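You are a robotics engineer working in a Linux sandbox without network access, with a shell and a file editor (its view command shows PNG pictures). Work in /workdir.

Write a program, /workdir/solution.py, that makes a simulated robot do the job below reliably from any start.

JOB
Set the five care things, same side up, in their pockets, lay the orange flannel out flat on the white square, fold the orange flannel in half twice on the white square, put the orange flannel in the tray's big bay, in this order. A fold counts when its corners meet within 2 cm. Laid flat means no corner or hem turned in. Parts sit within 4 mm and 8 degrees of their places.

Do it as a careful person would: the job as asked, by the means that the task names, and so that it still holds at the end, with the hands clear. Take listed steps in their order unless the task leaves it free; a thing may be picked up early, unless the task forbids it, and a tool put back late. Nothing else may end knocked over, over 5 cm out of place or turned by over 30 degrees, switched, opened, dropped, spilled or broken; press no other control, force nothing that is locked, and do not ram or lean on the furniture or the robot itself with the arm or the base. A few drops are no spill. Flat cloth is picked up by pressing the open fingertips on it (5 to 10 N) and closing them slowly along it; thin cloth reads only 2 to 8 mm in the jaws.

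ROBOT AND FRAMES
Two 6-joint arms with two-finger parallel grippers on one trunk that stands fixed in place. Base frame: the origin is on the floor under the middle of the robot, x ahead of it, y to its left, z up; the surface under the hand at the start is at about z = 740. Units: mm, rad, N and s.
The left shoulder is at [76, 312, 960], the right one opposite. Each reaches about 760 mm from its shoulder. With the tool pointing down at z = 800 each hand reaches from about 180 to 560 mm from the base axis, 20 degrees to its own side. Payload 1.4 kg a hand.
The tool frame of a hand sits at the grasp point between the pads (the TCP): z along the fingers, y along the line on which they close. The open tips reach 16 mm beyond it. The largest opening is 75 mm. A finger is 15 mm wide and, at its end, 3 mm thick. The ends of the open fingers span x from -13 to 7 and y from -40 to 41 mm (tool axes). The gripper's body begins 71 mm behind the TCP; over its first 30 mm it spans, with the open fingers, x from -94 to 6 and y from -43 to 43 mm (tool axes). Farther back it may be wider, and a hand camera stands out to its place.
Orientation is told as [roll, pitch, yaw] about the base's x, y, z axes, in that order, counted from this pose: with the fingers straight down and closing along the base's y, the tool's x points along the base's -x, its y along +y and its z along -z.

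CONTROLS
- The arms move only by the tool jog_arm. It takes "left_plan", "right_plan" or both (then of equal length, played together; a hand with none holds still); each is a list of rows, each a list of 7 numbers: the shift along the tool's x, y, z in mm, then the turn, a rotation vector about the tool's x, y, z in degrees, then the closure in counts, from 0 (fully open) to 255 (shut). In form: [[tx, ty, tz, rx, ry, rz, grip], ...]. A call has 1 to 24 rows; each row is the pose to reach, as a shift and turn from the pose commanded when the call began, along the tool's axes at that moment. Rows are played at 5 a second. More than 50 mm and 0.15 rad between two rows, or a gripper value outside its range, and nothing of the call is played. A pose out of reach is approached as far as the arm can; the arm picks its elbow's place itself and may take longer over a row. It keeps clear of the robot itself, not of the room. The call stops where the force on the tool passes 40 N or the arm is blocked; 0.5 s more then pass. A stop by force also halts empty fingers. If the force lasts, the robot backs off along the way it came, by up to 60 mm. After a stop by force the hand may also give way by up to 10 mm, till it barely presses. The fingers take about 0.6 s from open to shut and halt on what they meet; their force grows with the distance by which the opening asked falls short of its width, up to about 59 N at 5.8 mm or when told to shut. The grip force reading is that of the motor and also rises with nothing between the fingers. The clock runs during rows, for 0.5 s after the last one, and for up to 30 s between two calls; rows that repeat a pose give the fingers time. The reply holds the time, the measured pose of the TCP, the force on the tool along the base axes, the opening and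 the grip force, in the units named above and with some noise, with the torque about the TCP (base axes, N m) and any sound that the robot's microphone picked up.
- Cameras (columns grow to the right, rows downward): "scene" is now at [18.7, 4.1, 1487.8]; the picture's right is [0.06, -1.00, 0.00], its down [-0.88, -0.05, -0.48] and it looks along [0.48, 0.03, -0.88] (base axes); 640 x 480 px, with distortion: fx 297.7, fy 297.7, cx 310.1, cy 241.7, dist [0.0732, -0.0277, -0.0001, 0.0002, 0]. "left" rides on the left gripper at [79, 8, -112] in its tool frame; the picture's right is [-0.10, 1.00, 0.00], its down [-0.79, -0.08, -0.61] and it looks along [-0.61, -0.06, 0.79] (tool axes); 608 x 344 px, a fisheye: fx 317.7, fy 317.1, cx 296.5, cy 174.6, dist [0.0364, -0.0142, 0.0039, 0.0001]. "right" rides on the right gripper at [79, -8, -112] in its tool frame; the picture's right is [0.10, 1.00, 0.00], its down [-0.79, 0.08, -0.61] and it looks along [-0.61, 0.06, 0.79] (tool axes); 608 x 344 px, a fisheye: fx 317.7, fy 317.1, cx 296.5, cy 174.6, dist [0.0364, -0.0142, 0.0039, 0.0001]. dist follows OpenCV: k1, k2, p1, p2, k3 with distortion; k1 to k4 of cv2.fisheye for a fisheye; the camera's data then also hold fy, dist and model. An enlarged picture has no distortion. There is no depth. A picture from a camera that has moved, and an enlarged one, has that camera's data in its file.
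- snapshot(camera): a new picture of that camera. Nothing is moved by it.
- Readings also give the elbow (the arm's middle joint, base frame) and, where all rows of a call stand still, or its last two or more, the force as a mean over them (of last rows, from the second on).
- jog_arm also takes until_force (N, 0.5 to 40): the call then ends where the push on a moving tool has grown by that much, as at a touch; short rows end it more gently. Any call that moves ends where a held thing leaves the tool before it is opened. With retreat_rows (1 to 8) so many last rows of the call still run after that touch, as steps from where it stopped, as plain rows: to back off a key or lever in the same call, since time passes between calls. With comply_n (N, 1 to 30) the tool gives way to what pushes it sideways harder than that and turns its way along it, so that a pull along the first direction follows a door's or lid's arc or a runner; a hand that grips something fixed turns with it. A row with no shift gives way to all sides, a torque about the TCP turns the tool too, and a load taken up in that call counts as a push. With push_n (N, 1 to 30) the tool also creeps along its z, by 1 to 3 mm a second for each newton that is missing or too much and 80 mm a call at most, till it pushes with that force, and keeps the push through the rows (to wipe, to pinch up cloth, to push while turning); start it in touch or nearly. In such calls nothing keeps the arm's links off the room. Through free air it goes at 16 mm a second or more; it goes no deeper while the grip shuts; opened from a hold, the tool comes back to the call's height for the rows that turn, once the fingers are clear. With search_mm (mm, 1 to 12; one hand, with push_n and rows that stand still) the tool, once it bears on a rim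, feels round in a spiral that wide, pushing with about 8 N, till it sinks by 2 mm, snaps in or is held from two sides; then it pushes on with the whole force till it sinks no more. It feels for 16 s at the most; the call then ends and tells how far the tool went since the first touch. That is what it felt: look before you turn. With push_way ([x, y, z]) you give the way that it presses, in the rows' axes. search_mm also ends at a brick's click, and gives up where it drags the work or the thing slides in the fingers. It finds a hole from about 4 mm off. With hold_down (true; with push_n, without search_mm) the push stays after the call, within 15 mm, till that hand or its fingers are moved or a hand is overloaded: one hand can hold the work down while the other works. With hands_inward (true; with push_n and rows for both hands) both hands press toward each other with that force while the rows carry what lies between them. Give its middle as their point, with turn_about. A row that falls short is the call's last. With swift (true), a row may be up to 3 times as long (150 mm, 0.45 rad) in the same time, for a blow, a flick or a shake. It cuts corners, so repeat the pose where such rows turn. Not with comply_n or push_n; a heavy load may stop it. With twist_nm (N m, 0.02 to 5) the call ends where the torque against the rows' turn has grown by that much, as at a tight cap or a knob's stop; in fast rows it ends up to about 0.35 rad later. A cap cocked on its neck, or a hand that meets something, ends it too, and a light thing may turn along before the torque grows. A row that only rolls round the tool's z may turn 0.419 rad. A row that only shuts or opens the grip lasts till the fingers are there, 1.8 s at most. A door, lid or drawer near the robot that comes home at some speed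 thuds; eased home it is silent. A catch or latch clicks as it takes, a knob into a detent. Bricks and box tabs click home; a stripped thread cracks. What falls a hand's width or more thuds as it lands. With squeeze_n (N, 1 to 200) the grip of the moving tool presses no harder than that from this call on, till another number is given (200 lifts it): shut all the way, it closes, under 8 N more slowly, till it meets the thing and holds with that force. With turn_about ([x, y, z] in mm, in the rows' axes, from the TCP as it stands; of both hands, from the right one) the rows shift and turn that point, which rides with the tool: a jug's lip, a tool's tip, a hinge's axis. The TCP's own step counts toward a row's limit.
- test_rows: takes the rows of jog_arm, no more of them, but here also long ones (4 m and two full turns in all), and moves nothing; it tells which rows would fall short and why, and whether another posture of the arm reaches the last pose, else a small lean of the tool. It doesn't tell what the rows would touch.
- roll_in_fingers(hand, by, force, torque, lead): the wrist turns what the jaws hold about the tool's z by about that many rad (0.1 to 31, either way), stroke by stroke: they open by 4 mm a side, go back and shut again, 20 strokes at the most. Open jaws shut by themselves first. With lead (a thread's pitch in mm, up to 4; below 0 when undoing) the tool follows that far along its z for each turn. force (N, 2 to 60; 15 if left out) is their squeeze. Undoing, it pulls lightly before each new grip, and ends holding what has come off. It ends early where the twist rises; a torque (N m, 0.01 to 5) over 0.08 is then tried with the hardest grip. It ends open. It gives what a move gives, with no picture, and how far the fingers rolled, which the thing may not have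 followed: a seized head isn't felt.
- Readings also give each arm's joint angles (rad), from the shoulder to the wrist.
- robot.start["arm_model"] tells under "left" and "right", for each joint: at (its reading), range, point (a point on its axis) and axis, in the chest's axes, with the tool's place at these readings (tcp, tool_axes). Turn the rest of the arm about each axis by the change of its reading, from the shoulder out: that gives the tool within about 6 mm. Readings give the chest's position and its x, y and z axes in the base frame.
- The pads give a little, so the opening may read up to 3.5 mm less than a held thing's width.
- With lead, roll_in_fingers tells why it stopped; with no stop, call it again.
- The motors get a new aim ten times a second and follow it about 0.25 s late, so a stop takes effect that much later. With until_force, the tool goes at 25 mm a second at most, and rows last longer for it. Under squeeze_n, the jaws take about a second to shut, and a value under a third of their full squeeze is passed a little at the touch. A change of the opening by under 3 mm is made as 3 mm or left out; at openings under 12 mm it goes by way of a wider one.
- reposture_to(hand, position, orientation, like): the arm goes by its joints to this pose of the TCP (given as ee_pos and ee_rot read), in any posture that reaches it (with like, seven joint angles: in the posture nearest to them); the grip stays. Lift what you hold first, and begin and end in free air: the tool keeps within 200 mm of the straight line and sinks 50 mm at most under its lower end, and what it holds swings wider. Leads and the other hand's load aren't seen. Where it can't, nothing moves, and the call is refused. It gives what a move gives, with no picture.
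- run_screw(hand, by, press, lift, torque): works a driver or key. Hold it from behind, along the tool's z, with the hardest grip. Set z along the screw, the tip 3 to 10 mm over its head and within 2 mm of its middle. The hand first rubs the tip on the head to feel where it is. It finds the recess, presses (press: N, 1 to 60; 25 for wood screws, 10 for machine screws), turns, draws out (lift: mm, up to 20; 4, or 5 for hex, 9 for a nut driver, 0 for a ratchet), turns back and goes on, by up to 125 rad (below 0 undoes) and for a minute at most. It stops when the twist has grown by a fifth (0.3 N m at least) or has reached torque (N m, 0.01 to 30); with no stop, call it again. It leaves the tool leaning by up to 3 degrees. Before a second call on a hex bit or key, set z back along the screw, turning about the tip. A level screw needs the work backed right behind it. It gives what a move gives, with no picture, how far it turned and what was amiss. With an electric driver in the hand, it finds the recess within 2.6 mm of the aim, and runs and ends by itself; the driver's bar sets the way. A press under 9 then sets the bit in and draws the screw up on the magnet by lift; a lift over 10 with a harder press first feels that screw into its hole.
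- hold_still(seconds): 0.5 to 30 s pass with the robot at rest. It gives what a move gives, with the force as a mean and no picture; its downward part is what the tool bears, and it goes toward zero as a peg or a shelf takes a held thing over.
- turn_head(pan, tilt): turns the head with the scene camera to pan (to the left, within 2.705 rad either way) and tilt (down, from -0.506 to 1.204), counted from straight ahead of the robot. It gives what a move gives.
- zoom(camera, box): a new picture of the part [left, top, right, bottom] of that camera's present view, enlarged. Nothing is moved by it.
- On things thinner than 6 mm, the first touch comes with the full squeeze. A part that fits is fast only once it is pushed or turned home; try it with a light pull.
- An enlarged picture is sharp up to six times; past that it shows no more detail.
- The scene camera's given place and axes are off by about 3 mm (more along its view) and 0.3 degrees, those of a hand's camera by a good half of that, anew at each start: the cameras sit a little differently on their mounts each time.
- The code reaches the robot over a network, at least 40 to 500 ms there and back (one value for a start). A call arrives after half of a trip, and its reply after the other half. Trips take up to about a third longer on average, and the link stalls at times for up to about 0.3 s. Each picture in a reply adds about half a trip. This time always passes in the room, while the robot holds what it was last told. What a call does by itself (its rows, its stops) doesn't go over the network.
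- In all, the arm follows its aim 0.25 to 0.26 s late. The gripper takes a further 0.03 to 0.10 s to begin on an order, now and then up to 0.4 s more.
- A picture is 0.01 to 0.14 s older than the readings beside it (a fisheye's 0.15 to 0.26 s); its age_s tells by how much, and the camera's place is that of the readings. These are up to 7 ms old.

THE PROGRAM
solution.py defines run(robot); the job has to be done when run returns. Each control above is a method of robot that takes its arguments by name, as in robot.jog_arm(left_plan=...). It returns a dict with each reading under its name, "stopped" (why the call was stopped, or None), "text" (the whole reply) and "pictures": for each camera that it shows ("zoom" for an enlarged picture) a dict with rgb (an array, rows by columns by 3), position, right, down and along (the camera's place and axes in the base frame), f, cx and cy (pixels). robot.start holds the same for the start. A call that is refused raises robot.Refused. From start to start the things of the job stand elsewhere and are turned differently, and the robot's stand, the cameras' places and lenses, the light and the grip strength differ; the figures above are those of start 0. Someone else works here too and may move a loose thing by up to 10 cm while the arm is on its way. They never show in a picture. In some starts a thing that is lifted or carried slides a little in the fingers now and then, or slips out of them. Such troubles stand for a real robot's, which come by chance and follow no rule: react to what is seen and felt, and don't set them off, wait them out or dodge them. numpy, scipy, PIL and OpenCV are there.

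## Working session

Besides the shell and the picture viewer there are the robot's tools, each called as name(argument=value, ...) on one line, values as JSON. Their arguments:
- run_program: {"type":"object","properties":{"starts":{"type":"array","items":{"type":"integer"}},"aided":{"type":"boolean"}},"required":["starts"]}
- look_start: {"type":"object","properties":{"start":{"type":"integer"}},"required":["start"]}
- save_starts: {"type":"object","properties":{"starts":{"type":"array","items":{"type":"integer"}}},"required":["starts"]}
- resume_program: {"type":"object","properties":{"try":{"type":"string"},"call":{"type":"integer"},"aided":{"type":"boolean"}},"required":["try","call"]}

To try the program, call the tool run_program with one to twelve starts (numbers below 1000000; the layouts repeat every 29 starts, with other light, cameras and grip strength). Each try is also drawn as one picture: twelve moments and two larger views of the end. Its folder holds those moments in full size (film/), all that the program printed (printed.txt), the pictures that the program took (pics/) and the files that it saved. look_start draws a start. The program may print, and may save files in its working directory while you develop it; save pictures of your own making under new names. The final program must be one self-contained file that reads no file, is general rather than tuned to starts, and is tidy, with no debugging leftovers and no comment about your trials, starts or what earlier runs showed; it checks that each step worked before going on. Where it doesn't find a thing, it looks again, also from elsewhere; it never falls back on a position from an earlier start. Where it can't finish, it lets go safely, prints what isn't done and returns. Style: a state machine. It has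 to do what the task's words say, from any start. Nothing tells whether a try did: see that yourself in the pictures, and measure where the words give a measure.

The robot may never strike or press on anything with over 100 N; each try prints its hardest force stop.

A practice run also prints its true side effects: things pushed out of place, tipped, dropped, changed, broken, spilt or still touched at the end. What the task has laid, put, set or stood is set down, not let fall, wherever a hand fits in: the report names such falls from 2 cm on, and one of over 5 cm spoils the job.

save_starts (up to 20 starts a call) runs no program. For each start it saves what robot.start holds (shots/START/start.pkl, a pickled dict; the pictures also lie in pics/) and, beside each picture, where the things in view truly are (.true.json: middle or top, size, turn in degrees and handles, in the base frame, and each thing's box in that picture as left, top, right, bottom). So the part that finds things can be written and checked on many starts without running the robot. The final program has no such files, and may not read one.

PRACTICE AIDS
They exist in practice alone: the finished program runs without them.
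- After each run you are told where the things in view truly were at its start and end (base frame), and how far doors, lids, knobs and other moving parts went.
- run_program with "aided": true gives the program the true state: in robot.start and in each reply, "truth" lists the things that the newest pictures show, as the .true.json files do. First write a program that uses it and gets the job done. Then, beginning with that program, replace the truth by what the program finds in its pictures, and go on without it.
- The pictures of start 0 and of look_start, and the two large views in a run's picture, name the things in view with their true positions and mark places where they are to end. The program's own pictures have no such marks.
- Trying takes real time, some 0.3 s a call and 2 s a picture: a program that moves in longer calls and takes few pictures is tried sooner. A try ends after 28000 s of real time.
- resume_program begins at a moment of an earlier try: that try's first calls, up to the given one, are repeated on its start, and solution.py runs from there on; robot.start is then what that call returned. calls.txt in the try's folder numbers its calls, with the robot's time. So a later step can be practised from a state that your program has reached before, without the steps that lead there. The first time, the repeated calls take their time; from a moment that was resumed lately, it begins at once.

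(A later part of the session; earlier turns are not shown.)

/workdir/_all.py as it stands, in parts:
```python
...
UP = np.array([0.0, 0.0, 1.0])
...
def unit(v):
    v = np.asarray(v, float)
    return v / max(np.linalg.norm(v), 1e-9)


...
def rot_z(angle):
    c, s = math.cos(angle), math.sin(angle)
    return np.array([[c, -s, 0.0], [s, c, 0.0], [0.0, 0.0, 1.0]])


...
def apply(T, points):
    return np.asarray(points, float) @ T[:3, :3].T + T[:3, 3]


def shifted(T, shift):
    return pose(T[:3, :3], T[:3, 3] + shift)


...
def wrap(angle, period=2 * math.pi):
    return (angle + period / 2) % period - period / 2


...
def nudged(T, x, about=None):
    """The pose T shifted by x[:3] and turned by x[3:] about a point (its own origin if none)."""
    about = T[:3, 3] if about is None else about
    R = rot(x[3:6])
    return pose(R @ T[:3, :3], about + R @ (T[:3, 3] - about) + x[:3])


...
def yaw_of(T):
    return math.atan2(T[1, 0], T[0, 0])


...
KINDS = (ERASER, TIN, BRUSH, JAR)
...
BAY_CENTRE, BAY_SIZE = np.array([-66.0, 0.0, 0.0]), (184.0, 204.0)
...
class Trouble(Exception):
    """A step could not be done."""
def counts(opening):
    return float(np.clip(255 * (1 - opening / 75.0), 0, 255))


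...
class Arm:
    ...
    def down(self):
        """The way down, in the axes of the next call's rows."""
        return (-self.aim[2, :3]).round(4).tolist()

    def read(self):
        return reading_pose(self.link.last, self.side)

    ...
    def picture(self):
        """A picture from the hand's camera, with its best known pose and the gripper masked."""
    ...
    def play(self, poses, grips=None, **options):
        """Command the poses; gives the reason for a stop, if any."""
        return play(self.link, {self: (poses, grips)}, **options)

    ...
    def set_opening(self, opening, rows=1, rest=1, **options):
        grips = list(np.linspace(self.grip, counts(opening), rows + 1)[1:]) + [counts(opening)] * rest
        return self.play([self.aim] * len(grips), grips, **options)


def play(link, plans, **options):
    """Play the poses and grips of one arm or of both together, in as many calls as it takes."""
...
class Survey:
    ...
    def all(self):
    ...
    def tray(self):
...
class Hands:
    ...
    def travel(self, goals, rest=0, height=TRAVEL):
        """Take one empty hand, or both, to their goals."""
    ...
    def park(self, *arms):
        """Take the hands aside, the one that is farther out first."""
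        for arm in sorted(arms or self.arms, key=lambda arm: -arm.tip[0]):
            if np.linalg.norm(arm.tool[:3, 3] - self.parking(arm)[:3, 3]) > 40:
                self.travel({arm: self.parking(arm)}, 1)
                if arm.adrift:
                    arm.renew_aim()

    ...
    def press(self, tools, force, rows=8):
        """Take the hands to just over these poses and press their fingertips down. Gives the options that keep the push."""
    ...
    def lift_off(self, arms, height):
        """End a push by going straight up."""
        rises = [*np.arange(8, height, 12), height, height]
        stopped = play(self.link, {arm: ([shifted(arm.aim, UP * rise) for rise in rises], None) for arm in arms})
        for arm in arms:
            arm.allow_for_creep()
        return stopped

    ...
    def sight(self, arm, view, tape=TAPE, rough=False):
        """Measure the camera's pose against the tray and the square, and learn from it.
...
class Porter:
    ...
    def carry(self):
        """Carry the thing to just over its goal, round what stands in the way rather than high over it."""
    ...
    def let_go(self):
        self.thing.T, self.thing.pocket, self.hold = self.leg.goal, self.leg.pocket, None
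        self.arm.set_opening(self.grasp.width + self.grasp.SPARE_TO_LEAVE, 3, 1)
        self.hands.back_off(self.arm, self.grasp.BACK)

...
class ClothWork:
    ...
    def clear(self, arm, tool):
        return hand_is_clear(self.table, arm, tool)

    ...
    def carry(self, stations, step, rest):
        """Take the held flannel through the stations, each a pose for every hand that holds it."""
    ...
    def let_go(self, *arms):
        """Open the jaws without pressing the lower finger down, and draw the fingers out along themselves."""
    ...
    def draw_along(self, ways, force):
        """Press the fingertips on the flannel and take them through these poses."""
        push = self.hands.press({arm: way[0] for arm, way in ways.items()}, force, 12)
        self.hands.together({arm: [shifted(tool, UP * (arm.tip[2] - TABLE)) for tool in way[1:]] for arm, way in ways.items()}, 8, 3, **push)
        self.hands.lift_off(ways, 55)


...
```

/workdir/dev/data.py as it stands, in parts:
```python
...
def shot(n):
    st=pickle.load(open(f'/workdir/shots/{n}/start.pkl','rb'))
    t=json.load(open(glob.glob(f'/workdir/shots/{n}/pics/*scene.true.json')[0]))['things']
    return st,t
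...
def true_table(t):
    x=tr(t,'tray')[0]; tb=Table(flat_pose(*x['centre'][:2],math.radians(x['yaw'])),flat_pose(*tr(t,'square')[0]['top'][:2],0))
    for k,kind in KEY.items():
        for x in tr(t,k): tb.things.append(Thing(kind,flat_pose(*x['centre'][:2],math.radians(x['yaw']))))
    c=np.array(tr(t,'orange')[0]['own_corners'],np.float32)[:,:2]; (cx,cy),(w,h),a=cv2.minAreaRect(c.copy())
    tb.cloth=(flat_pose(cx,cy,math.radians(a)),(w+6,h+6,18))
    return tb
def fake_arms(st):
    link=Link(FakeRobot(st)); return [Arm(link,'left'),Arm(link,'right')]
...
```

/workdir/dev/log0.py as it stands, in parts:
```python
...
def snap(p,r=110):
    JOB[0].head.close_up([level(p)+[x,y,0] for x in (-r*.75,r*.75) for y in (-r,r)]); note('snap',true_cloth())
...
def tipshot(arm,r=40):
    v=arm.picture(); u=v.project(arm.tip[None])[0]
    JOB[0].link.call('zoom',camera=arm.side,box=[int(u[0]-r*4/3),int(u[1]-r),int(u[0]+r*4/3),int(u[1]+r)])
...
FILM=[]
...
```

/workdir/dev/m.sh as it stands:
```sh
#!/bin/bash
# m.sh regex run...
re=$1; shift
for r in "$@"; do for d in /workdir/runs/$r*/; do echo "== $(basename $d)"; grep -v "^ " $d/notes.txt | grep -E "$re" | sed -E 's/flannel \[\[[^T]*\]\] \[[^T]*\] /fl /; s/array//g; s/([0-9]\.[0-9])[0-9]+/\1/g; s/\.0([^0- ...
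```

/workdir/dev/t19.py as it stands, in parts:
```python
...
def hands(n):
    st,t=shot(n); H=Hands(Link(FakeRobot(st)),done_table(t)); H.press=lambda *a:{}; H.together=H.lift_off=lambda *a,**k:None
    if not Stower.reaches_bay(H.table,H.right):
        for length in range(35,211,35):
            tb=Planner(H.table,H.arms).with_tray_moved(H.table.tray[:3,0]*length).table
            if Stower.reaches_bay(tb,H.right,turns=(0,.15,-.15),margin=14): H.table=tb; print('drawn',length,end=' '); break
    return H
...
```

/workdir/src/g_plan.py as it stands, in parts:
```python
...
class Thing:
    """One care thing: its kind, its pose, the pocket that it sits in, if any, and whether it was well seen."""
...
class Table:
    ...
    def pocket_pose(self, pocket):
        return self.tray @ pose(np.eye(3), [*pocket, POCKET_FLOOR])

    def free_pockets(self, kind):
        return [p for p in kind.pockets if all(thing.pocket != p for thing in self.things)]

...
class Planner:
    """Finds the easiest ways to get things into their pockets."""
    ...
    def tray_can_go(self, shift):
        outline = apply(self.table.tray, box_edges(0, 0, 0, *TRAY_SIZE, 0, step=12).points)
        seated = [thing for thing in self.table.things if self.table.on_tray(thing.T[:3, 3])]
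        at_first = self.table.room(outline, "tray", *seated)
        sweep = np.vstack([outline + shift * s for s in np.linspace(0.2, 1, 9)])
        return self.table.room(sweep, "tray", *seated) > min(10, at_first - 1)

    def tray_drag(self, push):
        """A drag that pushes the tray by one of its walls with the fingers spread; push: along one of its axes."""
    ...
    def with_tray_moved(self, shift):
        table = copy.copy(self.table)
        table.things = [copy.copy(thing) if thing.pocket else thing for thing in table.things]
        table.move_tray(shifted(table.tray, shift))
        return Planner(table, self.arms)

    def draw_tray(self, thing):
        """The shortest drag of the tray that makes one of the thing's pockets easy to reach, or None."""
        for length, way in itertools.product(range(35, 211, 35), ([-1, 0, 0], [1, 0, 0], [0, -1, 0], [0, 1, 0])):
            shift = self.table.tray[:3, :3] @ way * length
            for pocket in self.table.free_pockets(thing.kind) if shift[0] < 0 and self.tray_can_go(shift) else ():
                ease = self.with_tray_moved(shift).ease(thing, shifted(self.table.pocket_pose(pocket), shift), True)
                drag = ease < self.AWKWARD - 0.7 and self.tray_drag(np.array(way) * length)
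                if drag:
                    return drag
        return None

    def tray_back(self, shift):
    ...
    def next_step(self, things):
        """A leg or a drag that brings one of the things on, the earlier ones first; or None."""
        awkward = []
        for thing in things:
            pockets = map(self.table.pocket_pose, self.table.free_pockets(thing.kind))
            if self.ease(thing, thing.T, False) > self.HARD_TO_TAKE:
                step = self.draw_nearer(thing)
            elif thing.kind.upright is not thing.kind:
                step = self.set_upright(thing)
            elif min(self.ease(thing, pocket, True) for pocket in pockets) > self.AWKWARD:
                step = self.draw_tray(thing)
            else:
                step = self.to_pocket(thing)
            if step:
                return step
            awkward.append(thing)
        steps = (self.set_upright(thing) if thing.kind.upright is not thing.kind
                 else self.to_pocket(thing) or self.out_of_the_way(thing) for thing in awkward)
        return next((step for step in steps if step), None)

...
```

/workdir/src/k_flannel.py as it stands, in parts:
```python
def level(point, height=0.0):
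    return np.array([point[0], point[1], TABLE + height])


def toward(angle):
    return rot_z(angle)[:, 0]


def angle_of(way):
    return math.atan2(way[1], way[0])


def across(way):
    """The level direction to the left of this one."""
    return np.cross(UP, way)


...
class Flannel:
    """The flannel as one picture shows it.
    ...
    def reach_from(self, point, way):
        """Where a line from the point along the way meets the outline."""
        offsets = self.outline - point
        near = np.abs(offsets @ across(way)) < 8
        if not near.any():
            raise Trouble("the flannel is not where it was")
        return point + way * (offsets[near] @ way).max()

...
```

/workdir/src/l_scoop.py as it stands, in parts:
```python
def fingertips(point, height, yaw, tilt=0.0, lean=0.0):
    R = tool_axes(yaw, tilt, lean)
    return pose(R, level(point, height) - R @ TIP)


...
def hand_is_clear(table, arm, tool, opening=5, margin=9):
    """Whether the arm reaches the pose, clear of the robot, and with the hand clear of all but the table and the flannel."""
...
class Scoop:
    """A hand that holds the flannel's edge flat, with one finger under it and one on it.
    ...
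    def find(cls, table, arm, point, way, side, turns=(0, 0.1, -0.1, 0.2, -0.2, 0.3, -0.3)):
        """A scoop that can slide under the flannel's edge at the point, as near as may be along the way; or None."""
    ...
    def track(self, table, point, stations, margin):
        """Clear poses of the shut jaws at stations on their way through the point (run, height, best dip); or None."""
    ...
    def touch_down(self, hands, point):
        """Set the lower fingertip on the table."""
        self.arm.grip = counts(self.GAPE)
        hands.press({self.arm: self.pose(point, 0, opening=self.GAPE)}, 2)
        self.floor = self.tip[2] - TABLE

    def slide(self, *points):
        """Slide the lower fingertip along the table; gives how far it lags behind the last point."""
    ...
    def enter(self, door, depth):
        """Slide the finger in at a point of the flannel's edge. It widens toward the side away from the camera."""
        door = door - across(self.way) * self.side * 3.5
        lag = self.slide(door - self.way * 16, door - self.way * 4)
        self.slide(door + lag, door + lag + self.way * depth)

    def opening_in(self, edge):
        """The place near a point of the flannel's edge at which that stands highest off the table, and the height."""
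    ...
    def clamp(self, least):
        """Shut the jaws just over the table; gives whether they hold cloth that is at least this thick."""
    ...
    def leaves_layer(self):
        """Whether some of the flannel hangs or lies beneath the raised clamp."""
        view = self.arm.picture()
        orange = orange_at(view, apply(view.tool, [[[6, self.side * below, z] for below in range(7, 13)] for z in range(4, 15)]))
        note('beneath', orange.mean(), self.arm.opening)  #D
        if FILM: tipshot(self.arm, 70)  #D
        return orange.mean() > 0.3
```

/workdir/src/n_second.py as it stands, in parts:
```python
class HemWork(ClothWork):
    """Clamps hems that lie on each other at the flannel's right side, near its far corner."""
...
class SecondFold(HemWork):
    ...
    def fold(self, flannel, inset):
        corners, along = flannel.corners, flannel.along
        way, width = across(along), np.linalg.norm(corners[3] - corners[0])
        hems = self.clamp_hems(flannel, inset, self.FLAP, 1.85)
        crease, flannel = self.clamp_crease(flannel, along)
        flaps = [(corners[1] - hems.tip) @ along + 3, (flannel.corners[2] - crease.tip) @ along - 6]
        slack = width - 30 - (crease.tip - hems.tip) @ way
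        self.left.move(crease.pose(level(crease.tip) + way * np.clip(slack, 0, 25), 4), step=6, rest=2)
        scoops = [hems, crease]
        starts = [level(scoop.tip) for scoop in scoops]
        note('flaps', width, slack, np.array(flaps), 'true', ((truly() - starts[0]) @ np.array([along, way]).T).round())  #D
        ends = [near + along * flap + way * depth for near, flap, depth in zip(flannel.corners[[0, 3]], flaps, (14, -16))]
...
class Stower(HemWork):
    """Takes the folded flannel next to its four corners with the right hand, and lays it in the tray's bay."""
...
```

```bash
cd /workdir && cat src/j_porter.py; sed -n 60,122p src/d_shapes.py | grep -n -E "^[A-Z_, ]+ =" ; ls runs | tail -3; cat dev/util.py
```

```text
class Porter:
    """Carries out one leg: takes a thing, carries it and leaves it."""

    SQUEEZE, MARGIN, OVER_POCKET = 24, 14.0, TRAY_TOP - POCKET_FLOOR + 7

    def __init__(self, hands, leg):
        self.hands, self.table, self.leg = hands, hands.table, leg
        self.arm, self.thing, self.kind = leg.arm, leg.thing, leg.thing.kind
        self.grasp, self.heading, self.origin, self.hold = leg.grasps[0], leg.headings[0], leg.thing.T, None

    def spot(self):
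        """The thing's pose as this arm reckons, from the hand's camera; it has to be near where it was seen before."""
        view, known = self.arm.picture(), self.origin
        lean = 0.12 if known[2, 3] - TABLE > 8 else 0.012
        T, match = fit_thing(view, self.kind, known, (6, 6, 4, lean, lean, 0.15), 7.0)
        T = self.at_likely_distance(view, T, known, [1, 1, 3])
        off, turn = offset_from(T, known, self.kind)
        note('spot', self.kind.name, (T[:3, 3] - known[:3, 3]).round(1), turn, match)  #D
        if match < 0.5 or off > 15 or turn > 0.25:
            raise Trouble(f"the {self.kind.name} is not where it was")
        return T

    def at_likely_distance(self, view, seen, expected, weight, trust=0.0):
        """A picture tells the direction to a thing better than its distance: blend that with what was expected."""
        middle = [0, 0, self.grasp.height]
        ray = unit(apply(seen, middle) - view.T[:3, 3])
        pull = np.multiply(weight, ray)
        error = (pull @ (apply(expected, middle) - apply(seen, middle))) / (pull @ ray)
        return shifted(seen, ray * (error - trust * np.clip(error, -8, 8)))

    def take(self):
        """Close the jaws on the thing."""
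        arm, grasp = self.arm, self.grasp
        self.thing.sure = False
        arm.grip = counts(grasp.width + grasp.SPARE_TO_TAKE)
        away = grasp.tool(self.origin, self.heading, grasp.BACK, 10)
        self.hands.travel({arm: away})
        arm.settle(away, grasp.tool(self.origin, self.heading), 4.0, 1)
        seen = self.spot()
        self.heading += 0 if self.kind.round else wrap(yaw_of(seen) - yaw_of(self.origin), math.pi)
        near = grasp.tool(seen, self.heading, grasp.BACK * 0.7, 4)
        arm.settle(near, grasp.tool(seen, self.heading), 2.0, 3)
        seen = self.spot()
        tool = grasp.tool(seen, self.heading)
        arm.glide(near, tool, until_force=14)
        note('at grasp', (inverse(tool) @ arm.tool)[:3, 3], self.hands.link.last['stopped'])  #D
        if np.linalg.norm(arm.tool[:3, 3] - tool[:3, 3]) > 6:
            raise Trouble(f"the fingers did not get round the {self.kind.name}")
        arm.set_opening(0, 3, 5, squeeze_n=self.SQUEEZE)
        self.hold = self.squared(inverse(arm.tool) @ seen)
        note('closed', arm.opening, self.hands.link.last[arm.side + '_grasp_force'], self.hold[:3, 3])  #D
        self.check_grip()

    def squared(self, hold):
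        """The pose in the jaws of a thing that they have centred and lined up with their pads."""
        closing = np.array([0.0, 1.0, 0.0])
        side = unit(closing - hold[:3, 2] * hold[1, 2]) if self.kind.round else hold[:3, self.grasp.across]
        hold = nudged(hold, [0, 0, 0, *np.cross(side, closing * np.sign(side[1]))], PAD)
        return shifted(hold, -closing * hold[1, 3])

    def holding(self):
        return self.hold is not None and -6 < self.arm.opening - self.grasp.width < 3

    def check_grip(self, stopped=None):
        if not self.holding():
            raise Trouble(f"the {self.kind.name} is not in the jaws")
        if stopped:
            raise Trouble(stopped)

    def polar(self, T, heading, tilt):
        bearing = self.arm.bearing(T[:3, 3])
        return np.array([np.linalg.norm(T[:2, 3] - self.arm.kin.foot), bearing, wrap(heading - bearing), tilt])

    def route(self, first, last, bulge):
        """A way between two polar poses, swung out by the bulge and no higher than need be, with its cost."""
        arm, way = self.arm, []
        length = np.abs(last - first) @ [1, (first[0] + last[0]) / 2, 120, 160] + abs(bulge)
        for s in np.linspace(0, 1, 3 + int(length / 28)):
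            radius, bearing, roll, tilt = first + s * (last - first) + [bulge * math.sin(math.pi * s), 0, 0, 0]
            way.append(pose(tool_axes(bearing + roll, tilt), [*(arm.kin.foot + radius * rot_z(bearing)[:2, 0]), TABLE]))
        load = apply(self.hold, np.vstack([self.kind.hull, self.kind.hull * [1, 0.33, 1]]))
        points = np.array([apply(T, np.vstack([load, hand_points(self.grasp.width)])) for T in way])
        under = TABLE - points[:, :len(load), 2].min(1)
        heights = self.table.lifts(points, self.MARGIN, self.thing) - under
        heights[0] = max(heights[0], arm.tool[2, 3] - TABLE - under[0] + 8)
        heights[-1] = max(heights[-1], self.leg.goal[2, 3] - TABLE + (self.OVER_POCKET + 6 if self.leg.pocket else self.MARGIN))
        heights = ndimage.maximum_filter1d(heights, 5, mode="nearest")
        way = [shifted(T, UP * h) for T, h in zip(way, heights + under)]
        if any(arm.easy_joints(T, 0.4) is None for T in way):
            return math.inf, bulge, way
        return (1 + (heights / 25) ** 2).sum(), bulge, way

    def carry(self):
        """Carry the thing to just over its goal, round what stands in the way rather than high over it."""
        arm, leg = self.arm, self.leg
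        first = self.polar(arm.tool, self.heading, self.grasp.tilt)
        last = self.polar(leg.grasps[1].tool(leg.goal, leg.headings[1]), leg.headings[1], leg.grasps[1].tilt)
        cost, _, way = min(self.route(first, last, bulge) for bulge in (0, -50, 50, -100, 100, -160))
        note('carry', cost, _, np.array([T[2, 3] - TABLE for T in way]).round())  #D
        self.check_grip(arm.move(way[0], step=12, lead=arm.offset))
        self.check_grip(arm.move(*way[1:], step=35, rest=3, lead=arm.offset))
        self.heading, self.grasp = leg.headings[1], leg.grasps[1]
        if self.kind is not self.grasp.kind:
            self.hold = self.hold @ self.kind.own
            self.kind = self.thing.kind = self.grasp.kind

    def look_at_load(self):
        """Measure how the thing sits in the jaws, and give its goal as this arm reckons."""
        arm, view = self.arm, self.arm.picture()
        expected = view.tool @ self.hold
        T, match = fit_thing(view, self.kind, expected, (4, 1, 4, 0.02, 0.08, 0.03), axes=view.tool[:3, :3])
        if match < 0.55:
            T, match = self.search_jaws(view, match) or (T, match)
        note('load', match, (inverse(view.tool) @ T)[:3, 3] - self.hold[:3, 3], np.degrees(rotvec(T[:3, :3] @ expected[:3, :3].T)))  #D
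        if match > 0.45:
            trust = self.kind.ranging * (match > 0.62)
            if np.linalg.norm(np.cross(T[:3, 2], expected[:3, 2])) < 0.07:
                T = nudged(T, [0, 0, 0, *rotvec(expected[:3, :3] @ T[:3, :3].T)], apply(T, [0, 0, self.grasp.height]))
            self.hold = inverse(view.tool) @ self.at_likely_distance(view, T, expected, [1, 1, 0.15], trust)
        self.thing.T, goal = view.tool @ self.hold, self.leg.goal
        if self.leg.pocket:
            goal = view.T @ inverse(self.hands.sight_tray(arm, view)) @ goal
        self.thing.T = view.tool @ self.hold
        turn = yaw_of(inverse(goal) @ self.thing.T)
        return goal @ pose(rot_z(turn if self.kind.round else turn - wrap(turn, math.pi)), [0, 0, 0])

    def search_jaws(self, view, match):
        """A clearly better fit for a thing that has slid or turned in the jaws, or None."""
        for pivot, slide in itertools.product((0, 0.25, -0.25), ((0, 0, 8), (8, 0, 0), (-8, 0, 0), (0, 0, 15))):
            guess = view.tool @ nudged(self.hold, [*slide, 0, pivot, 0], PAD)
            fit = fit_thing(view, self.kind, guess, (5, 1, 5, 0.02, 0.15, 0.03), axes=view.tool[:3, :3])
            if fit[1] > max(0.7, match + 0.25):
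                return fit
        return None

    def tool_over(self, goal, height):
        return goal @ pose(np.eye(3), [0, 0, height]) @ inverse(self.hold)

    def aim(self, aside):
        """Bring the thing to rest just over its pocket; gives the pose to lower it to."""
        goal = shifted(self.look_at_load(), aside)
        for _ in range(4):
            self.arm.settle(self.tool_over(goal, self.OVER_POCKET), self.tool_over(goal, 0))
            self.check_grip()
            goal = shifted(self.look_at_load(), aside)
            miss = inverse(goal) @ self.thing.T
            note('aim', miss[:3, 3], np.degrees(rotvec(miss[:3, :3])), 'tray', (inverse(self.leg.goal)[:3, :3] @ goal[:3, :3] @ miss[:3, 3]).round(1), true_miss(self))  #D
            if np.linalg.norm(miss[:2, 3]) + 40 * np.linalg.norm(rotvec(miss[:3, :3])) < 1.8:
                break
        return goal

    def lower(self, goal, height, force):
        """Lower the thing from this height toward its pocket's floor; gives the height that is left."""
        arm = self.arm
        arm.glide(self.tool_over(goal, height), self.tool_over(goal, -2), 4, until_force=force)
        self.check_grip()
        note('lowered', (inverse(goal) @ arm.tool @ self.hold)[:3, 3], bool(self.hands.link.last['stopped']), arm.force)  #D
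        return (inverse(goal) @ arm.tool @ self.hold)[2, 3]

    def seat(self):
        """Lower the thing into its pocket; if it bears on the rim, lift it and aim anew, a little to one side."""
        arm, rim = self.arm, TRAY_TOP - POCKET_FLOOR
        for aside in ((0, 0), (0, 0), (1.8, 0), (-1.8, 0), (0, 1.8), (0, -1.8)):
            goal = self.aim(rot_z(self.heading) @ [*aside, 0])
            left = self.lower(goal, self.OVER_POCKET, 9)
            if 4 < left < rim + 1:
                left = self.lower(goal, left, 12)
            if left < rim - 5:
                return
            self.check_grip(arm.move(self.tool_over(goal, self.OVER_POCKET + 2), step=10, rest=3, lead=arm.offset))
        raise Trouble(f"the {self.kind.name} does not go into its pocket")

    def set_down(self):
        """Lower the thing onto the table: upright, if the hand can be turned so."""
        arm = self.arm
        over = self.tool_over(self.look_at_load(), self.MARGIN)
        if arm.easy_joints(shifted(over, -UP * 21), 0.35) is None:
            over = shifted(arm.tool, UP * (self.leg.goal[2, 3] + self.MARGIN - self.thing.T[2, 3]))
        arm.settle(over, shifted(over, -UP * 10), 4.0, 2)
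        arm.glide(over, shifted(over, -UP * (self.MARGIN + 7)), 4, until_force=7)
        self.check_grip()

    def run(self):
        self.take()
        self.carry()
        if self.leg.pocket:
            self.seat()
        else:
            self.set_down()
        self.let_go()

    def let_go(self):
        self.thing.T, self.thing.pocket, self.hold = self.leg.goal, self.leg.pocket, None
        self.arm.set_opening(self.grasp.width + self.grasp.SPARE_TO_LEAVE, 3, 1)
        self.hands.back_off(self.arm, self.grasp.BACK)

    def give_up(self):
        """End the leg safely. A thing that is still in the jaws is set down, back where it stood if that can be."""
        arm = self.arm
        if self.hold is not None:
            arm.set_opening(0, 1, 4)
        if not self.holding():
            arm.set_opening(max(arm.opening, min(75.0, arm.opening + 10) if arm.opening > 8 else 0), 2)
            self.hands.back_off(arm, 30)
            return
        try:
            if self.leg.pocket:
                self.leg = Leg(0, arm, self.thing, (self.grasp,) * 2, self.leg.headings[:1] * 2, self.origin, None)
            self.carry()
            self.set_down()
        except Trouble:
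            arm.play(arm.poses([arm.joints]) + [shifted(arm.read(), -UP * d) for d in range(5, 90, 5)], until_force=8)
        self.let_go()
6:TIN = Kind("wax tin", (54, 54, 26), 27, [(0.4, -0.26, -0.55), (1.05, -0.73, -1.5)], 21, [(66, 69), (66, -69)],
9:JAR = Kind("cream jar", (43, 43, 48), 21.5, [(0.21, -0.19, -0.85), (0.21, -0.2, -1.35)], 37, [(66, 0)],
12:ERASER = Kind("crepe eraser", (34, 50, 28), 4, [(0.36, -0.59, 0.45), (0.37, -0.6, 0.15)], 22, [(133, 69.4)],
14:BRUSH = Kind("welt brush", (36, 112, 37), 12, [(0.45, -0.56, 0.2), (0.46, -0.56, -0.1)], 28, [(133, -37.4)],
16:KINDS = (ERASER, TIN, BRUSH, JAR)
21:TRAY_SIZE, TRAY_TOP, POCKET_FLOOR, BAY_FLOOR = (332.0, 220.0), 22.0, 9.5, 5.0
22:TRAY_TINT = [(0.57, -0.49, -0.4), (0.58, -0.5, -0.7)]
23:TRAY_BALANCE = np.array([40.0, 0.0, 0.0])
24:BAY_CENTRE, BAY_SIZE = np.array([-66.0, 0.0, 0.0]), (184.0, 204.0)
25:TRAY_RIMS = (circle_edges(66, 69, TRAY_TOP, 28.2, BRIGHT) + circle_edges(66, -69, TRAY_TOP, 28.2, BRIGHT)
29:SQUARE_OUTER, SQUARE_INNER = 330.0, 316.0
30:TAPE = (box_edges(0, 0, 0, SQUARE_OUTER, SQUARE_OUTER, BRIGHT, step=4)
34:FINGER = np.array([[6.5, 0, 16], [6.5, 3, 16], [-2, 0, 16], [-2, 3, 16], [-14, 0, 0], [-14, 5, 0],
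36:PALM = np.array([[x, y, z] for x in (-94, 13) for y in (-66, 0, 66) for z in (-66, -100)], float)
48:    T = view.T if T is None else T
138_start6
139_start6
140_start6
import glob,json,pickle,sys,os,time
src=''.join(open(f).read()+'\n\n' for f in sorted(glob.glob('/workdir/src/[a-y]_*.py')))
exec(compile(src,'/workdir/_all.py','exec'))
open('/workdir/_all.py','w').write(src)
def loadpic(path):
    d=json.load(open(path+'.json'))
    d['rgb']=cv2.imread(path+'.png')[...,::-1].copy()
    return d
def save(name,rgb):
    cv2.imwrite('/workdir/v/'+name+'.png',np.ascontiguousarray(rgb[...,::-1]) if rgb.ndim==3 else rgb)
def ortho(view,c,yaw,w,h,z,s):
    u,v=np.meshgrid((np.arange(int(w*s))+.5)/s-w/2,-((np.arange(int(h*s))+.5)/s-h/2))
    P=np.stack([u,v,0*u],-1)@rot_z(yaw).T+[c[0],c[1],z]
    px=view.project(P).astype(np.float32)
    return cv2.remap(view.rgb,px[...,0],px[...,1],cv2.INTER_CUBIC)
def grid(ims,n,size=None):
    if size: ims=[cv2.resize(i,size,interpolation=cv2.INTER_AREA) for i in ims]
    ims=list(ims)
    while len(ims)%n: ims.append(ims[0]*0)
    return np.vstack([np.hstack(ims[i:i+n]) for i in range(0,len(ims),n)])
```

```bash
cd /workdir && sed -n '/^class Stower/,$p' dev/n_133.py; sed -n '1,45p' dev/n_133.py; dev/m.sh 'flannel|opening|slid|beneath|shut' 133 139 | cut -c1-150
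```

```text
class Stower(HemWork):
    """Takes the folded flannel by its last crease with the right hand, and lays it in the tray's bay."""

    GAPS, BACK = (68, 46, 38), 38.0
    LIFT = ((8, 40, 0.6), (35, 90, 0.8), (60, 135, 1.0), (60, 190, 1.0))
    TOW = ((66, 190, 1.0), (66, 135, 1.0), (62, 112, 1.0), (42, 92, 0.9), (16, 66, 0.8), (-14, 38, 0.8), (-34, 18, 0.8), (-46, 11, 0.8))

    @classmethod
    def tow(cls, table, arm, turns=(0, 0.15, -0.15, 0.3, -0.3), sides=(-1, 1), margin=11):
        """The side for the hand's camera and the poses that lay the hanging flannel in the bay; None if that is out of reach."""
        for turn, side, quarter in itertools.product(turns, sides, (0, 1, -1)):
            scoop = Scoop(arm, wrap(yaw_of(table.tray), math.pi / 2) + quarter * math.pi / 2 + turn, side)
            tools = scoop.track(table, level(apply(table.tray, BAY_CENTRE)), cls.TOW, margin)
            if tools:
                return side, tools
        return None

    @classmethod
    def reaches_bay(cls, table, arm, **options):
        """Whether the bay will be in reach when all things sit in their pockets."""
        full = copy.copy(table)
        full.things = [Thing(kind, table.pocket_pose(pocket), pocket) for kind in KINDS for pocket in kind.pockets]
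        return cls.tow(full, arm, **options) is not None

    def way_in(self):
        way = self.tow(self.table, self.right) or self.tow(self.table, self.right, margin=5)
        if way is None:
            raise Trouble("the bay is out of reach")
        return way

    def take_plan(self, crease, way, side):
        """The scoop that takes the flannel at this point of its crease, and the poses that peel it off the table; or None."""
        scoop = Scoop.find(self.table, self.right, crease, way, side, (0, 0.1, -0.1, 0.2, -0.2))
        lift = scoop and scoop.track(self.table, crease + scoop.way * 20, self.LIFT, 11)
        return lift and (scoop, lift)

    def turn_packet(self, flannel):
        """Spin the flannel under the open left hand till its last crease, now at the far side, faces the right hand."""
        side, way = self.way_in()[0], toward(math.pi / 2)

        def awkwardness(place):
            plans = [self.take_plan(place - way * aside, way, side) for aside in (63, 78)]
            return math.inf if None in plans else plans[1][0].dip + np.linalg.norm(place - level([355, 150])) / 1000

        places = sorted((level([x, y]) for x in (330, 355, 380) for y in range(120, 271, 30)), key=awkwardness)
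        middle, turn = flannel.middle, -math.pi / 2 - flannel.turn
        hold = unit(flannel.corners[0] - middle) * 12
        spins = ([fingertips(middle + (place - middle) * s + rot_z(turn * s) @ hold, 0, flannel.turn + yaw + turn * s) for s in np.linspace(0, 1, 7)]
                 for place in places for yaw in (math.pi / 4, -math.pi / 4))
        spin = next((tools for tools in spins if all(hand_is_clear(self.table, self.left, tool, 75) for tool in tools)), None)
        if spin is None:
            raise Trouble("the flannel is out of reach")
        self.left.grip = counts(75)
        self.draw_along({self.left: spin}, 8)

    def stow(self, flannel, inset):
        side, tow = self.way_in()
        way = toward(flannel.turn + math.pi / 2)
        hem = flannel.reach_from(flannel.corners[0] - across(way) * inset, -way)
        plan = self.take_plan(hem, way, side)
        if plan is None:
            raise Trouble("the flannel is out of reach")
        scoop, lift = plan
        self.get_under(scoop, hem, way, 24)
        self.hands.park(self.left)
        scoop.slide(level(scoop.tip) + scoop.way * 6)
        if FILM: snap(self.right.tip, 120)  #D
        if not scoop.clamp(2.8):
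            raise Trouble("the flannel's hems were not caught")
        if FILM: tipshot(scoop.arm, 60)  #D
        self.carry([{self.right: lift[0]}], 10, 3)
        if scoop.leaves_layer():
            raise Trouble("a layer of the flannel was missed")
        self.carry([{self.right: tool} for tool in lift[1:]], 14, 1)
        if FILM: snap(self.right.tip, 120)  #D
        self.carry([{self.right: tow[0]}], 22, 5)
        self.carry([{self.right: tool} for tool in tow[1:]], 10, 2)
        if FILM: snap(self.right.tip, 140)  #D
        self.let_go(self.right)

    def out_of_bay(self, flannel):
        """The shift that would bring all of the flannel inside the bay's walls."""
        points = apply(inverse(self.table.tray), flannel.view.on_plane(flannel.pixels, TABLE + BAY_FLOOR + 8)) - BAY_CENTRE
        beyond = np.maximum(np.array([points.max(0), -points.min(0)])[:, :2] - np.array(BAY_SIZE) / 2, 0)
        return self.table.tray[:3, :2] @ (beyond[1] - beyond[0])
class HemWork(ClothWork):
    """Gets a finger of the right hand under hems that lie on each other."""

    def bear_on(self, arm, point, way):
        """Press both open fingertips evenly on the flannel, leaning along the way."""
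        arm.grip = counts(self.GAPS[0])
        tool = fingertips(point, 0, angle_of(way), 0.65)
        self.hands.travel({arm: shifted(tool, UP * 30)}, 4)
        self.hands.sight(arm, arm.picture(), rough=True)
        self.hands.press({arm: tool}, 3)
        arm.play([shifted(arm.aim, -way * give) for give in (2.4, 4.4, 6, 7.2, 8, 8, 8, 8, 8, 8)], push_n=14, push_way=arm.down())
        for _ in range(2):
            roll = np.clip(arm.torque @ way / 15, -0.04, 0.04)
            arm.play([nudged(arm.aim, [0, 0, 0, *(way * roll)], arm.tip)] * 3)
            note('level', roll, arm.torque @ way, arm.force, arm.tip - point)  #D

    def get_under(self, scoop, hem, way, depth):
        """The left hand gathers the hems into an arch, the scoop's finger slides in, and the left hand leaves."""
        left = self.left
        self.bear_on(left, hem + way * self.BACK, -way)
        hem = level(left.tip) - way * self.BACK
        scoop.touch_down(self.hands, hem - scoop.way * 20)
        for gap in self.GAPS[1:]:
            left.set_opening(gap, 4, 2)
            door, height = scoop.opening_in(hem)
            if height > 6:
                scoop.enter(door, depth)
                break
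        left.set_opening(self.GAPS[0], 3, 1)
        self.hands.lift_off([left], 45)
        if height <= 6:
            raise Trouble("the flannel's hems did not rise")


class SecondFold(HemWork):
    """Clamps both far corners of the doubled flannel and turns that end over, like a page, onto the near end."""

    GAPS, BACK, FLAP = (56, 43, 36), 30.0, 20.0

    def best_places(self):
        """Places on the square for the doubled flannel, first those at which the hands have most room."""
        middle = self.table.square[:3, 3]
        places = [level([np.clip(378, middle[0] - 30, middle[0] + 30), middle[1] + aside]) for aside in range(-45, 90, 10)]

        def awkwardness(place):
== 133_start6
[2] fl 126 TRUE2 max 12 rel [3,-8] [2,-11] [1,-9] at [259,135,741]
[15] opening -1 9 [-1,-0.5,-0.5,0,1,3.5,6.5,6.5,7.5,9.5,11.5,15.5,12.5,7,6,6,7,7,8] 15.6
[18] slid 5.1 -1.3 1 [-0.5,-2.4,1.9]
[21] slid 5.1 -8.7 1.4 [0.7,-16.8,7.1]
[28] slid 5.1 -2.1 0.8 [-0.2,-6.7,6.9]
[33] shut right 3.7 50.4
[37] beneath 0 3.4
[51] fl 124 TRUE2 max 32 rel [18,25] [8,29] [6,30] at [284,-197,746]
== 139_start6
[2] fl 126 TRUE2 max 12 rel [3,-8] [2,-11] [1,-9] at [259,135,741]
[15] opening -1 9.3 [-1,-1,-0.5,0,1.5,4.5,5.5,6.5,8,9.5,12.5,16,7.5,6,5.5,6,6.5,7,8] 17.6
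[18] slid 5.3 -1.2 1.7 [-0.6,-3.6,4.1]
[21] slid 5.3 -9.9 0.7 [1.1,-18.1,7.2]
[28] slid 5.3 0.1 -5.8 [4.1,-1.9,2.3]
[33] shut right 3.1 49.7
[37] beneath 1 3.1
[51] fl 132 TRUE [[326,-291],[297,-175],[292,-171],[292,-172]]
```

```bash
cd /workdir && cp src/n_second.py dev/n_140.py && python3 - <<'E'
import re
p='src/n_second.py'; s=open(p).read()
old=s[s.index('class HemWork'):s.index('class SecondFold')]
new='''class HemWork(ClothWork):
    """Clamps hems that lie on each other at the flannel's right side, near a corner.

    GAPS: the openings through which the left hand gathers them, BACK from their edge;
    FLAP: how far from the corner they are held; LEAST: the thickness that shows them to be caught."""

    GAPS, BACK, FLAP, LEAST = (56, 43, 36), 30.0, 20.0, 1.85

    def bear_on(self, arm, point, way):
        """Press both open fingertips evenly on the flannel, leaning along the way."""
        arm.grip = counts(self.GAPS[0])
        tool = fingertips(point, 0, angle_of(way), 0.65)
        self.hands.travel({arm: shifted(tool, UP * 30)}, 4)
        self.hands.sight(arm, arm.picture(), rough=True)
        self.hands.press({arm: tool}, 3)
        arm.play([shifted(arm.aim, -way * give) for give in (2.4, 4.4, 6, 7.2, 8, 8, 8, 8, 8, 8)], push_n=14, push_way=arm.down())
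        for _ in range(2):
            roll = np.clip(arm.torque @ way / 15, -0.04, 0.04)
            arm.play([nudged(arm.aim, [0, 0, 0, *(way * roll)], arm.tip)] * 3)
            note('level', roll, arm.torque @ way, arm.force, arm.tip - point)  #D

    def clamp_hems(self, flannel, corner, inset, side=-1):
        """The left hand gathers the hems into an arch, at the inset from the corner. The right one slides a finger in,
        and along toward the corner."""
        left, way = self.left, across(flannel.along)
        along, corner = unit(flannel.along * Flannel.CORNERS[corner, 0]), flannel.corners[corner]
        hem = flannel.reach_from(corner - along * inset, -way)
        scoop = Scoop.find(self.table, self.right, hem + along * 8, way, side)
        if scoop is None:
            raise Trouble("the flannel is out of reach")
        self.bear_on(left, hem + way * self.BACK, -way)
        hem = level(left.tip) - way * self.BACK
        scoop.touch_down(self.hands, hem - scoop.way * 20)
        for gap in self.GAPS[1:]:
            left.set_opening(gap, 4, 2)
            door, height = scoop.opening_in(hem)
            if height > 6:
                scoop.enter(door, self.BACK - 14)
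                break
        left.set_opening(self.GAPS[0], 3, 1)
        self.hands.lift_off([left], 45)
        if height <= 6:
            raise Trouble("the flannel's hems did not rise")
        scoop.slide(level(scoop.tip) + along * ((corner - scoop.tip) @ along - self.FLAP) + way * 8)
        if not scoop.clamp(self.LEAST):
            raise Trouble("the flannel's hems were not caught")
        if FILM: tipshot(scoop.arm, 60)  #D
        return scoop


'''
s=s.replace(old,new)
s=s.replace('''near end."""

    FLAP = 20.0

''','''near end."""

''')
s=s.replace('self.clamp_hems(flannel, inset, self.FLAP, 1.85)','self.clamp_hems(flannel, 1, inset)')
old=s[s.index('class Stower'):s.index('    def out_of_bay')]
new='''class Stower(HemWork):
    """Takes the folded flannel with the right hand, and lays it in the tray's bay."""

    GAPS, BACK, FLAP, LEAST = (68, 46, 38), 36.0, 32.0, 2.8
    LIFT = ((8, 40, 0.6), (35, 90, 0.8), (60, 140, 1.0), (60, 195, 1.0))
    TOW = ((66, 195, 1.0), (66, 140, 1.0), (62, 116, 1.0), (40, 94, 0.9), (12, 66, 0.8), (-18, 38, 0.7), (-36, 19, 0.7), (-46, 11, 0.7))

    @classmethod
    def tow(cls, table, arm, aside=0.0, turns=(0, 0.15, -0.15, 0.3, -0.3), sides=(-1, 1), margin=11):
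        """The side for the hand's camera and the poses that lay the hanging flannel in the bay; None if that is out of reach."""
        for turn, side, quarter in itertools.product(turns, sides, (0, 1, -1)):
            scoop = Scoop(arm, wrap(yaw_of(table.tray), math.pi / 2) + quarter * math.pi / 2 + turn, side)
            tools = scoop.track(table, level(apply(table.tray, BAY_CENTRE)) + across(scoop.way) * aside, cls.TOW, margin)
            if tools:
                return side, tools
        return None

    @classmethod
    def reaches_bay(cls, table, arm, **options):
        """Whether the bay will be in reach when all things sit in their pockets."""
        full = copy.copy(table)
        full.things = [Thing(kind, table.pocket_pose(pocket), pocket) for kind in KINDS for pocket in kind.pockets]
        return cls.tow(full, arm, **options) is not None

    def way_in(self, aside=0.0):
        way = self.tow(self.table, self.right, aside) or self.tow(self.table, self.right, aside, margin=5)
        if way is None:
            raise Trouble("the bay is out of reach")
        return way

    def turn_packet(self, flannel, quarters):
        """Spin the flannel under the open left hand, and draw it to where the right hand has room at its side."""
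        side = self.way_in()[0]

        def awkwardness(place):
            scoops = [Scoop.find(self.table, self.right, place + [0, aside, 0], toward(math.pi / 2), side, [0]) for aside in (-63, -78)]
            lifts = None not in scoops and scoops[0].track(self.table, place + [0, -43, 0], self.LIFT, 11)
            return scoops[1].dip + np.linalg.norm(place - level([355, 150])) / 1000 if lifts else math.inf

        places = sorted((level([x, y]) for x in (330, 355, 380) for y in range(120, 271, 30)), key=awkwardness)
        middle, turn = flannel.middle, quarters * math.pi / 2 - flannel.turn
        hold = unit(flannel.corners[0] - middle) * 12
        spins = ([fingertips(middle + (place - middle) * s + rot_z(turn * s) @ hold, 0, flannel.turn + yaw + turn * s)
                  for s in np.linspace(0, 1, 7)] for place in places for yaw in (math.pi / 4, -math.pi / 4))
        spin = next((tools for tools in spins if all(hand_is_clear(self.table, self.left, tool, 75) for tool in tools)), None)
        if spin is None:
            raise Trouble("the flannel is out of reach")
        self.left.grip = counts(75)
        self.draw_along({self.left: spin}, 8)

    def pin(self, point, way):
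        """Hold the flannel down with the left hand's fingertips, which lean along the way."""
        self.left.grip = counts(5)
        options = sorted(itertools.product((0, 0.3, 0.6, 0.9), (0.6, 0.45, 0.75, 0.3)), key=lambda option: option[0] + abs(option[1] - 0.6))
        tools = (fingertips(point, 0, angle_of(way) + turn, tilt) for turn, tilt in options)
        tool = next((tool for tool in tools if self.clear(self.left, tool) and self.clear(self.left, shifted(tool, UP * 50))), None)
        if tool is None:
            raise Trouble("the flannel is out of reach")
        self.hands.press({self.left: tool}, 4)

    def clamp_crease(self, flannel, depth, side):
        way = across(flannel.along)
        crease = flannel.reach_from(flannel.middle, -way)
        scoop = Scoop.find(self.table, self.right, crease, way, side, (0, 0.1, -0.1, 0.2, -0.2))
        if scoop is None:
            raise Trouble("the flannel is out of reach")
        self.pin(crease + way * 40, -way)
        scoop.touch_down(self.hands, crease - scoop.way * 18)
        scoop.slide(crease + scoop.way * depth)
        self.hands.lift_off([self.left], 45)
        if not scoop.clamp(self.LEAST):
            raise Trouble("the flannel's crease was not caught")
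        return scoop

    def stow(self, flannel, depth):
        side, tow = self.way_in()
        self.lay_in_bay(self.clamp_crease(flannel, depth, side), tow)

    def lay_in_bay(self, scoop, tow):
        self.hands.park(self.left)
        lift = scoop.track(self.table, level(scoop.tip), self.LIFT, 5)
        if lift is None:
            raise Trouble("the flannel is out of reach")
        self.carry([{self.right: lift[0]}], 10, 3)
        if scoop.leaves_layer():
            raise Trouble("a layer of the flannel was missed")
        self.carry([{self.right: tool} for tool in lift[1:]], 14, 1)
        if FILM: snap(self.right.tip, 120)  #D
        self.carry([{self.right: tow[0]}], 22, 5)
        self.carry([{self.right: tool} for tool in tow[1:]], 10, 2)
        if FILM: snap(self.right.tip, 140)  #D
        self.let_go(self.right)

'''
s=s.replace(old,new)
open(p,'w').write(s)

p='src/k_flannel.py'; s=open(p).read()
s+='''
    def is_folded(self, times):
        """Whether it has the size of the flannel folded in half so many times, with the corners on each other."""
        sides = np.linalg.norm(self.corners - np.roll(self.corners, 1, 0), axis=1)
        sides = np.sort(sides) - self.SIDE / np.array([2, 2, times, times])
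        return -24 < sides.min() and sides.max() < 16
'''
open(p,'w').write(s)

p='src/g_plan.py'; s=open(p).read()
s=s.replace('''    def draw_tray(self, thing):
        """The shortest drag of the tray that makes one of the thing's pockets easy to reach, or None."""
        for length, way in itertools.product(range(35, 211, 35), ([-1, 0, 0], [1, 0, 0], [0, -1, 0], [0, 1, 0])):
            shift = self.table.tray[:3, :3] @ way * length
            for pocket in self.table.free_pockets(thing.kind) if shift[0] < 0 and self.tray_can_go(shift) else ():
                ease = self.with_tray_moved(shift).ease(thing, shifted(self.table.pocket_pose(pocket), shift), True)
                drag = ease < self.AWKWARD - 0.7 and self.tray_drag(np.array(way) * length)
                if drag:
                    return drag
        return None
''','''    def draw_tray(self, suits):
        """The shortest drag of the tray toward the robot after which the planner's table suits; or None."""
        for length, way in itertools.product(range(35, 211, 35), ([-1, 0, 0], [1, 0, 0], [0, -1, 0], [0, 1, 0])):
            shift = self.table.tray[:3, :3] @ way * length
            if shift[0] < 0 and self.tray_can_go(shift) and suits(self.with_tray_moved(shift)):
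                drag = self.tray_drag(np.array(way) * length)
                if drag:
                    return drag
        return None

    def pocket_ease(self, thing):
        """The least cost of leaving the thing in one of its free pockets."""
        return min(self.ease(thing, self.table.pocket_pose(pocket), True) for pocket in self.table.free_pockets(thing.kind))
''')
s=s.replace('''            pockets = map(self.table.pocket_pose, self.table.free_pockets(thing.kind))
''','')
s=s.replace('''            elif min(self.ease(thing, pocket, True) for pocket in pockets) > self.AWKWARD:
                step = self.draw_tray(thing)
''','''            elif self.pocket_ease(thing) > self.AWKWARD:
                step = self.draw_tray(lambda after: after.pocket_ease(thing) < self.AWKWARD - 0.7)
''')
open(p,'w').write(s)
E
cat > dev/t21.py <<'E'
exec(open('/workdir/dev/data.py').read())
import sys,time
def note(*a): pass
for n in eval(sys.argv[1]):
    t0=time.process_time(); st,t=shot(n); tb=true_table(t); A=fake_arms(st); R=A[1]
    ok=[Stower.reaches_bay(tb,R,aside=a,**o) for a in (0,26) for o in (dict(margin=5),{},dict(turns=(0,.15,-.15),margin=14))]
    out=[n,tb.tray[:2,3].round(),round(math.degrees(yaw_of(tb.tray))),''.join('x' if k else '.' for k in ok)]
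    if not ok[1]:
        d=Planner(tb,A).draw_tray(lambda after:Stower.reaches_bay(after.table,R,turns=(0,.15,-.15),margin=14))
        out+=[d and (d.arm.side,(d.outcome-tb.tray)[:2,3].round())]
    else: out+=[Stower.tow(tb,R)[0]]
    print(*out,round(time.process_time()-t0))
E
(OMP_NUM_THREADS=1 python3 dev/t21.py 'range(0,15)' > /tmp/a.txt 2>&1 &  OMP_NUM_THREADS=1 python3 dev/t21.py 'range(15,29)' > /tmp/b.txt 2>&1; wait); cat /tmp/a.txt /tmp/b.txt
```

```text
0 [ 550. -190.] 153 xxxxxx -1 0
1 [ 632. -210.] 157 xxxxxx 1 0
2 [ 579. -243.] 110 xxxxxx -1 0
3 [ 393. -189.] 90 xxxxxx -1 0
4 [ 354. -139.] 3 xxxxxx -1 0
5 [ 527. -213.] 77 xxxxxx -1 0
6 [ 347. -151.] 83 xxxxxx -1 0
7 [ 425. -212.] 88 xxxxxx -1 0
8 [ 505. -206.] 168 xxxxxx -1 0
9 [ 401. -173.] -176 xxxxxx -1 0
10 [ 470. -234.] -2 xxxxxx -1 0
11 [ 527. -175.] 115 xxxxxx -1 0
12 [ 518. -250.] 177 xxxxxx -1 0
13 [ 493. -165.] -156 xxxxxx -1 0
14 [ 465. -184.] 180 xxxxxx -1 0
15 [ 622. -261.] 1 xxxxxx -1 0
16 [ 472. -304.] 179 xxxxxx -1 0
17 [ 424. -185.] 1 xxxxxx -1 0
18 [ 617. -166.] -157 xxxxxx -1 0
19 [ 458. -107.] 173 xxxxxx -1 0
20 [ 580. -205.] -94 xxxxxx -1 0
21 [ 577. -174.] 11 xxxxxx -1 0
22 [ 670. -215.] -146 x..xxx ('right', array([-29., -20.])) 0
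23 [ 415. -196.] 179 xxxxxx -1 0
24 [ 540. -171.] -33 xxxxxx -1 0
25 [ 444. -216.] -8 xxxxxx -1 0
26 [ 490. -158.] -4 xxxxxx -1 0
27 [ 527. -218.] -92 xxxxxx -1 0
28 [ 672. -240.] 169 x..x.. ('right', array([-34.,   7.])) 1
```

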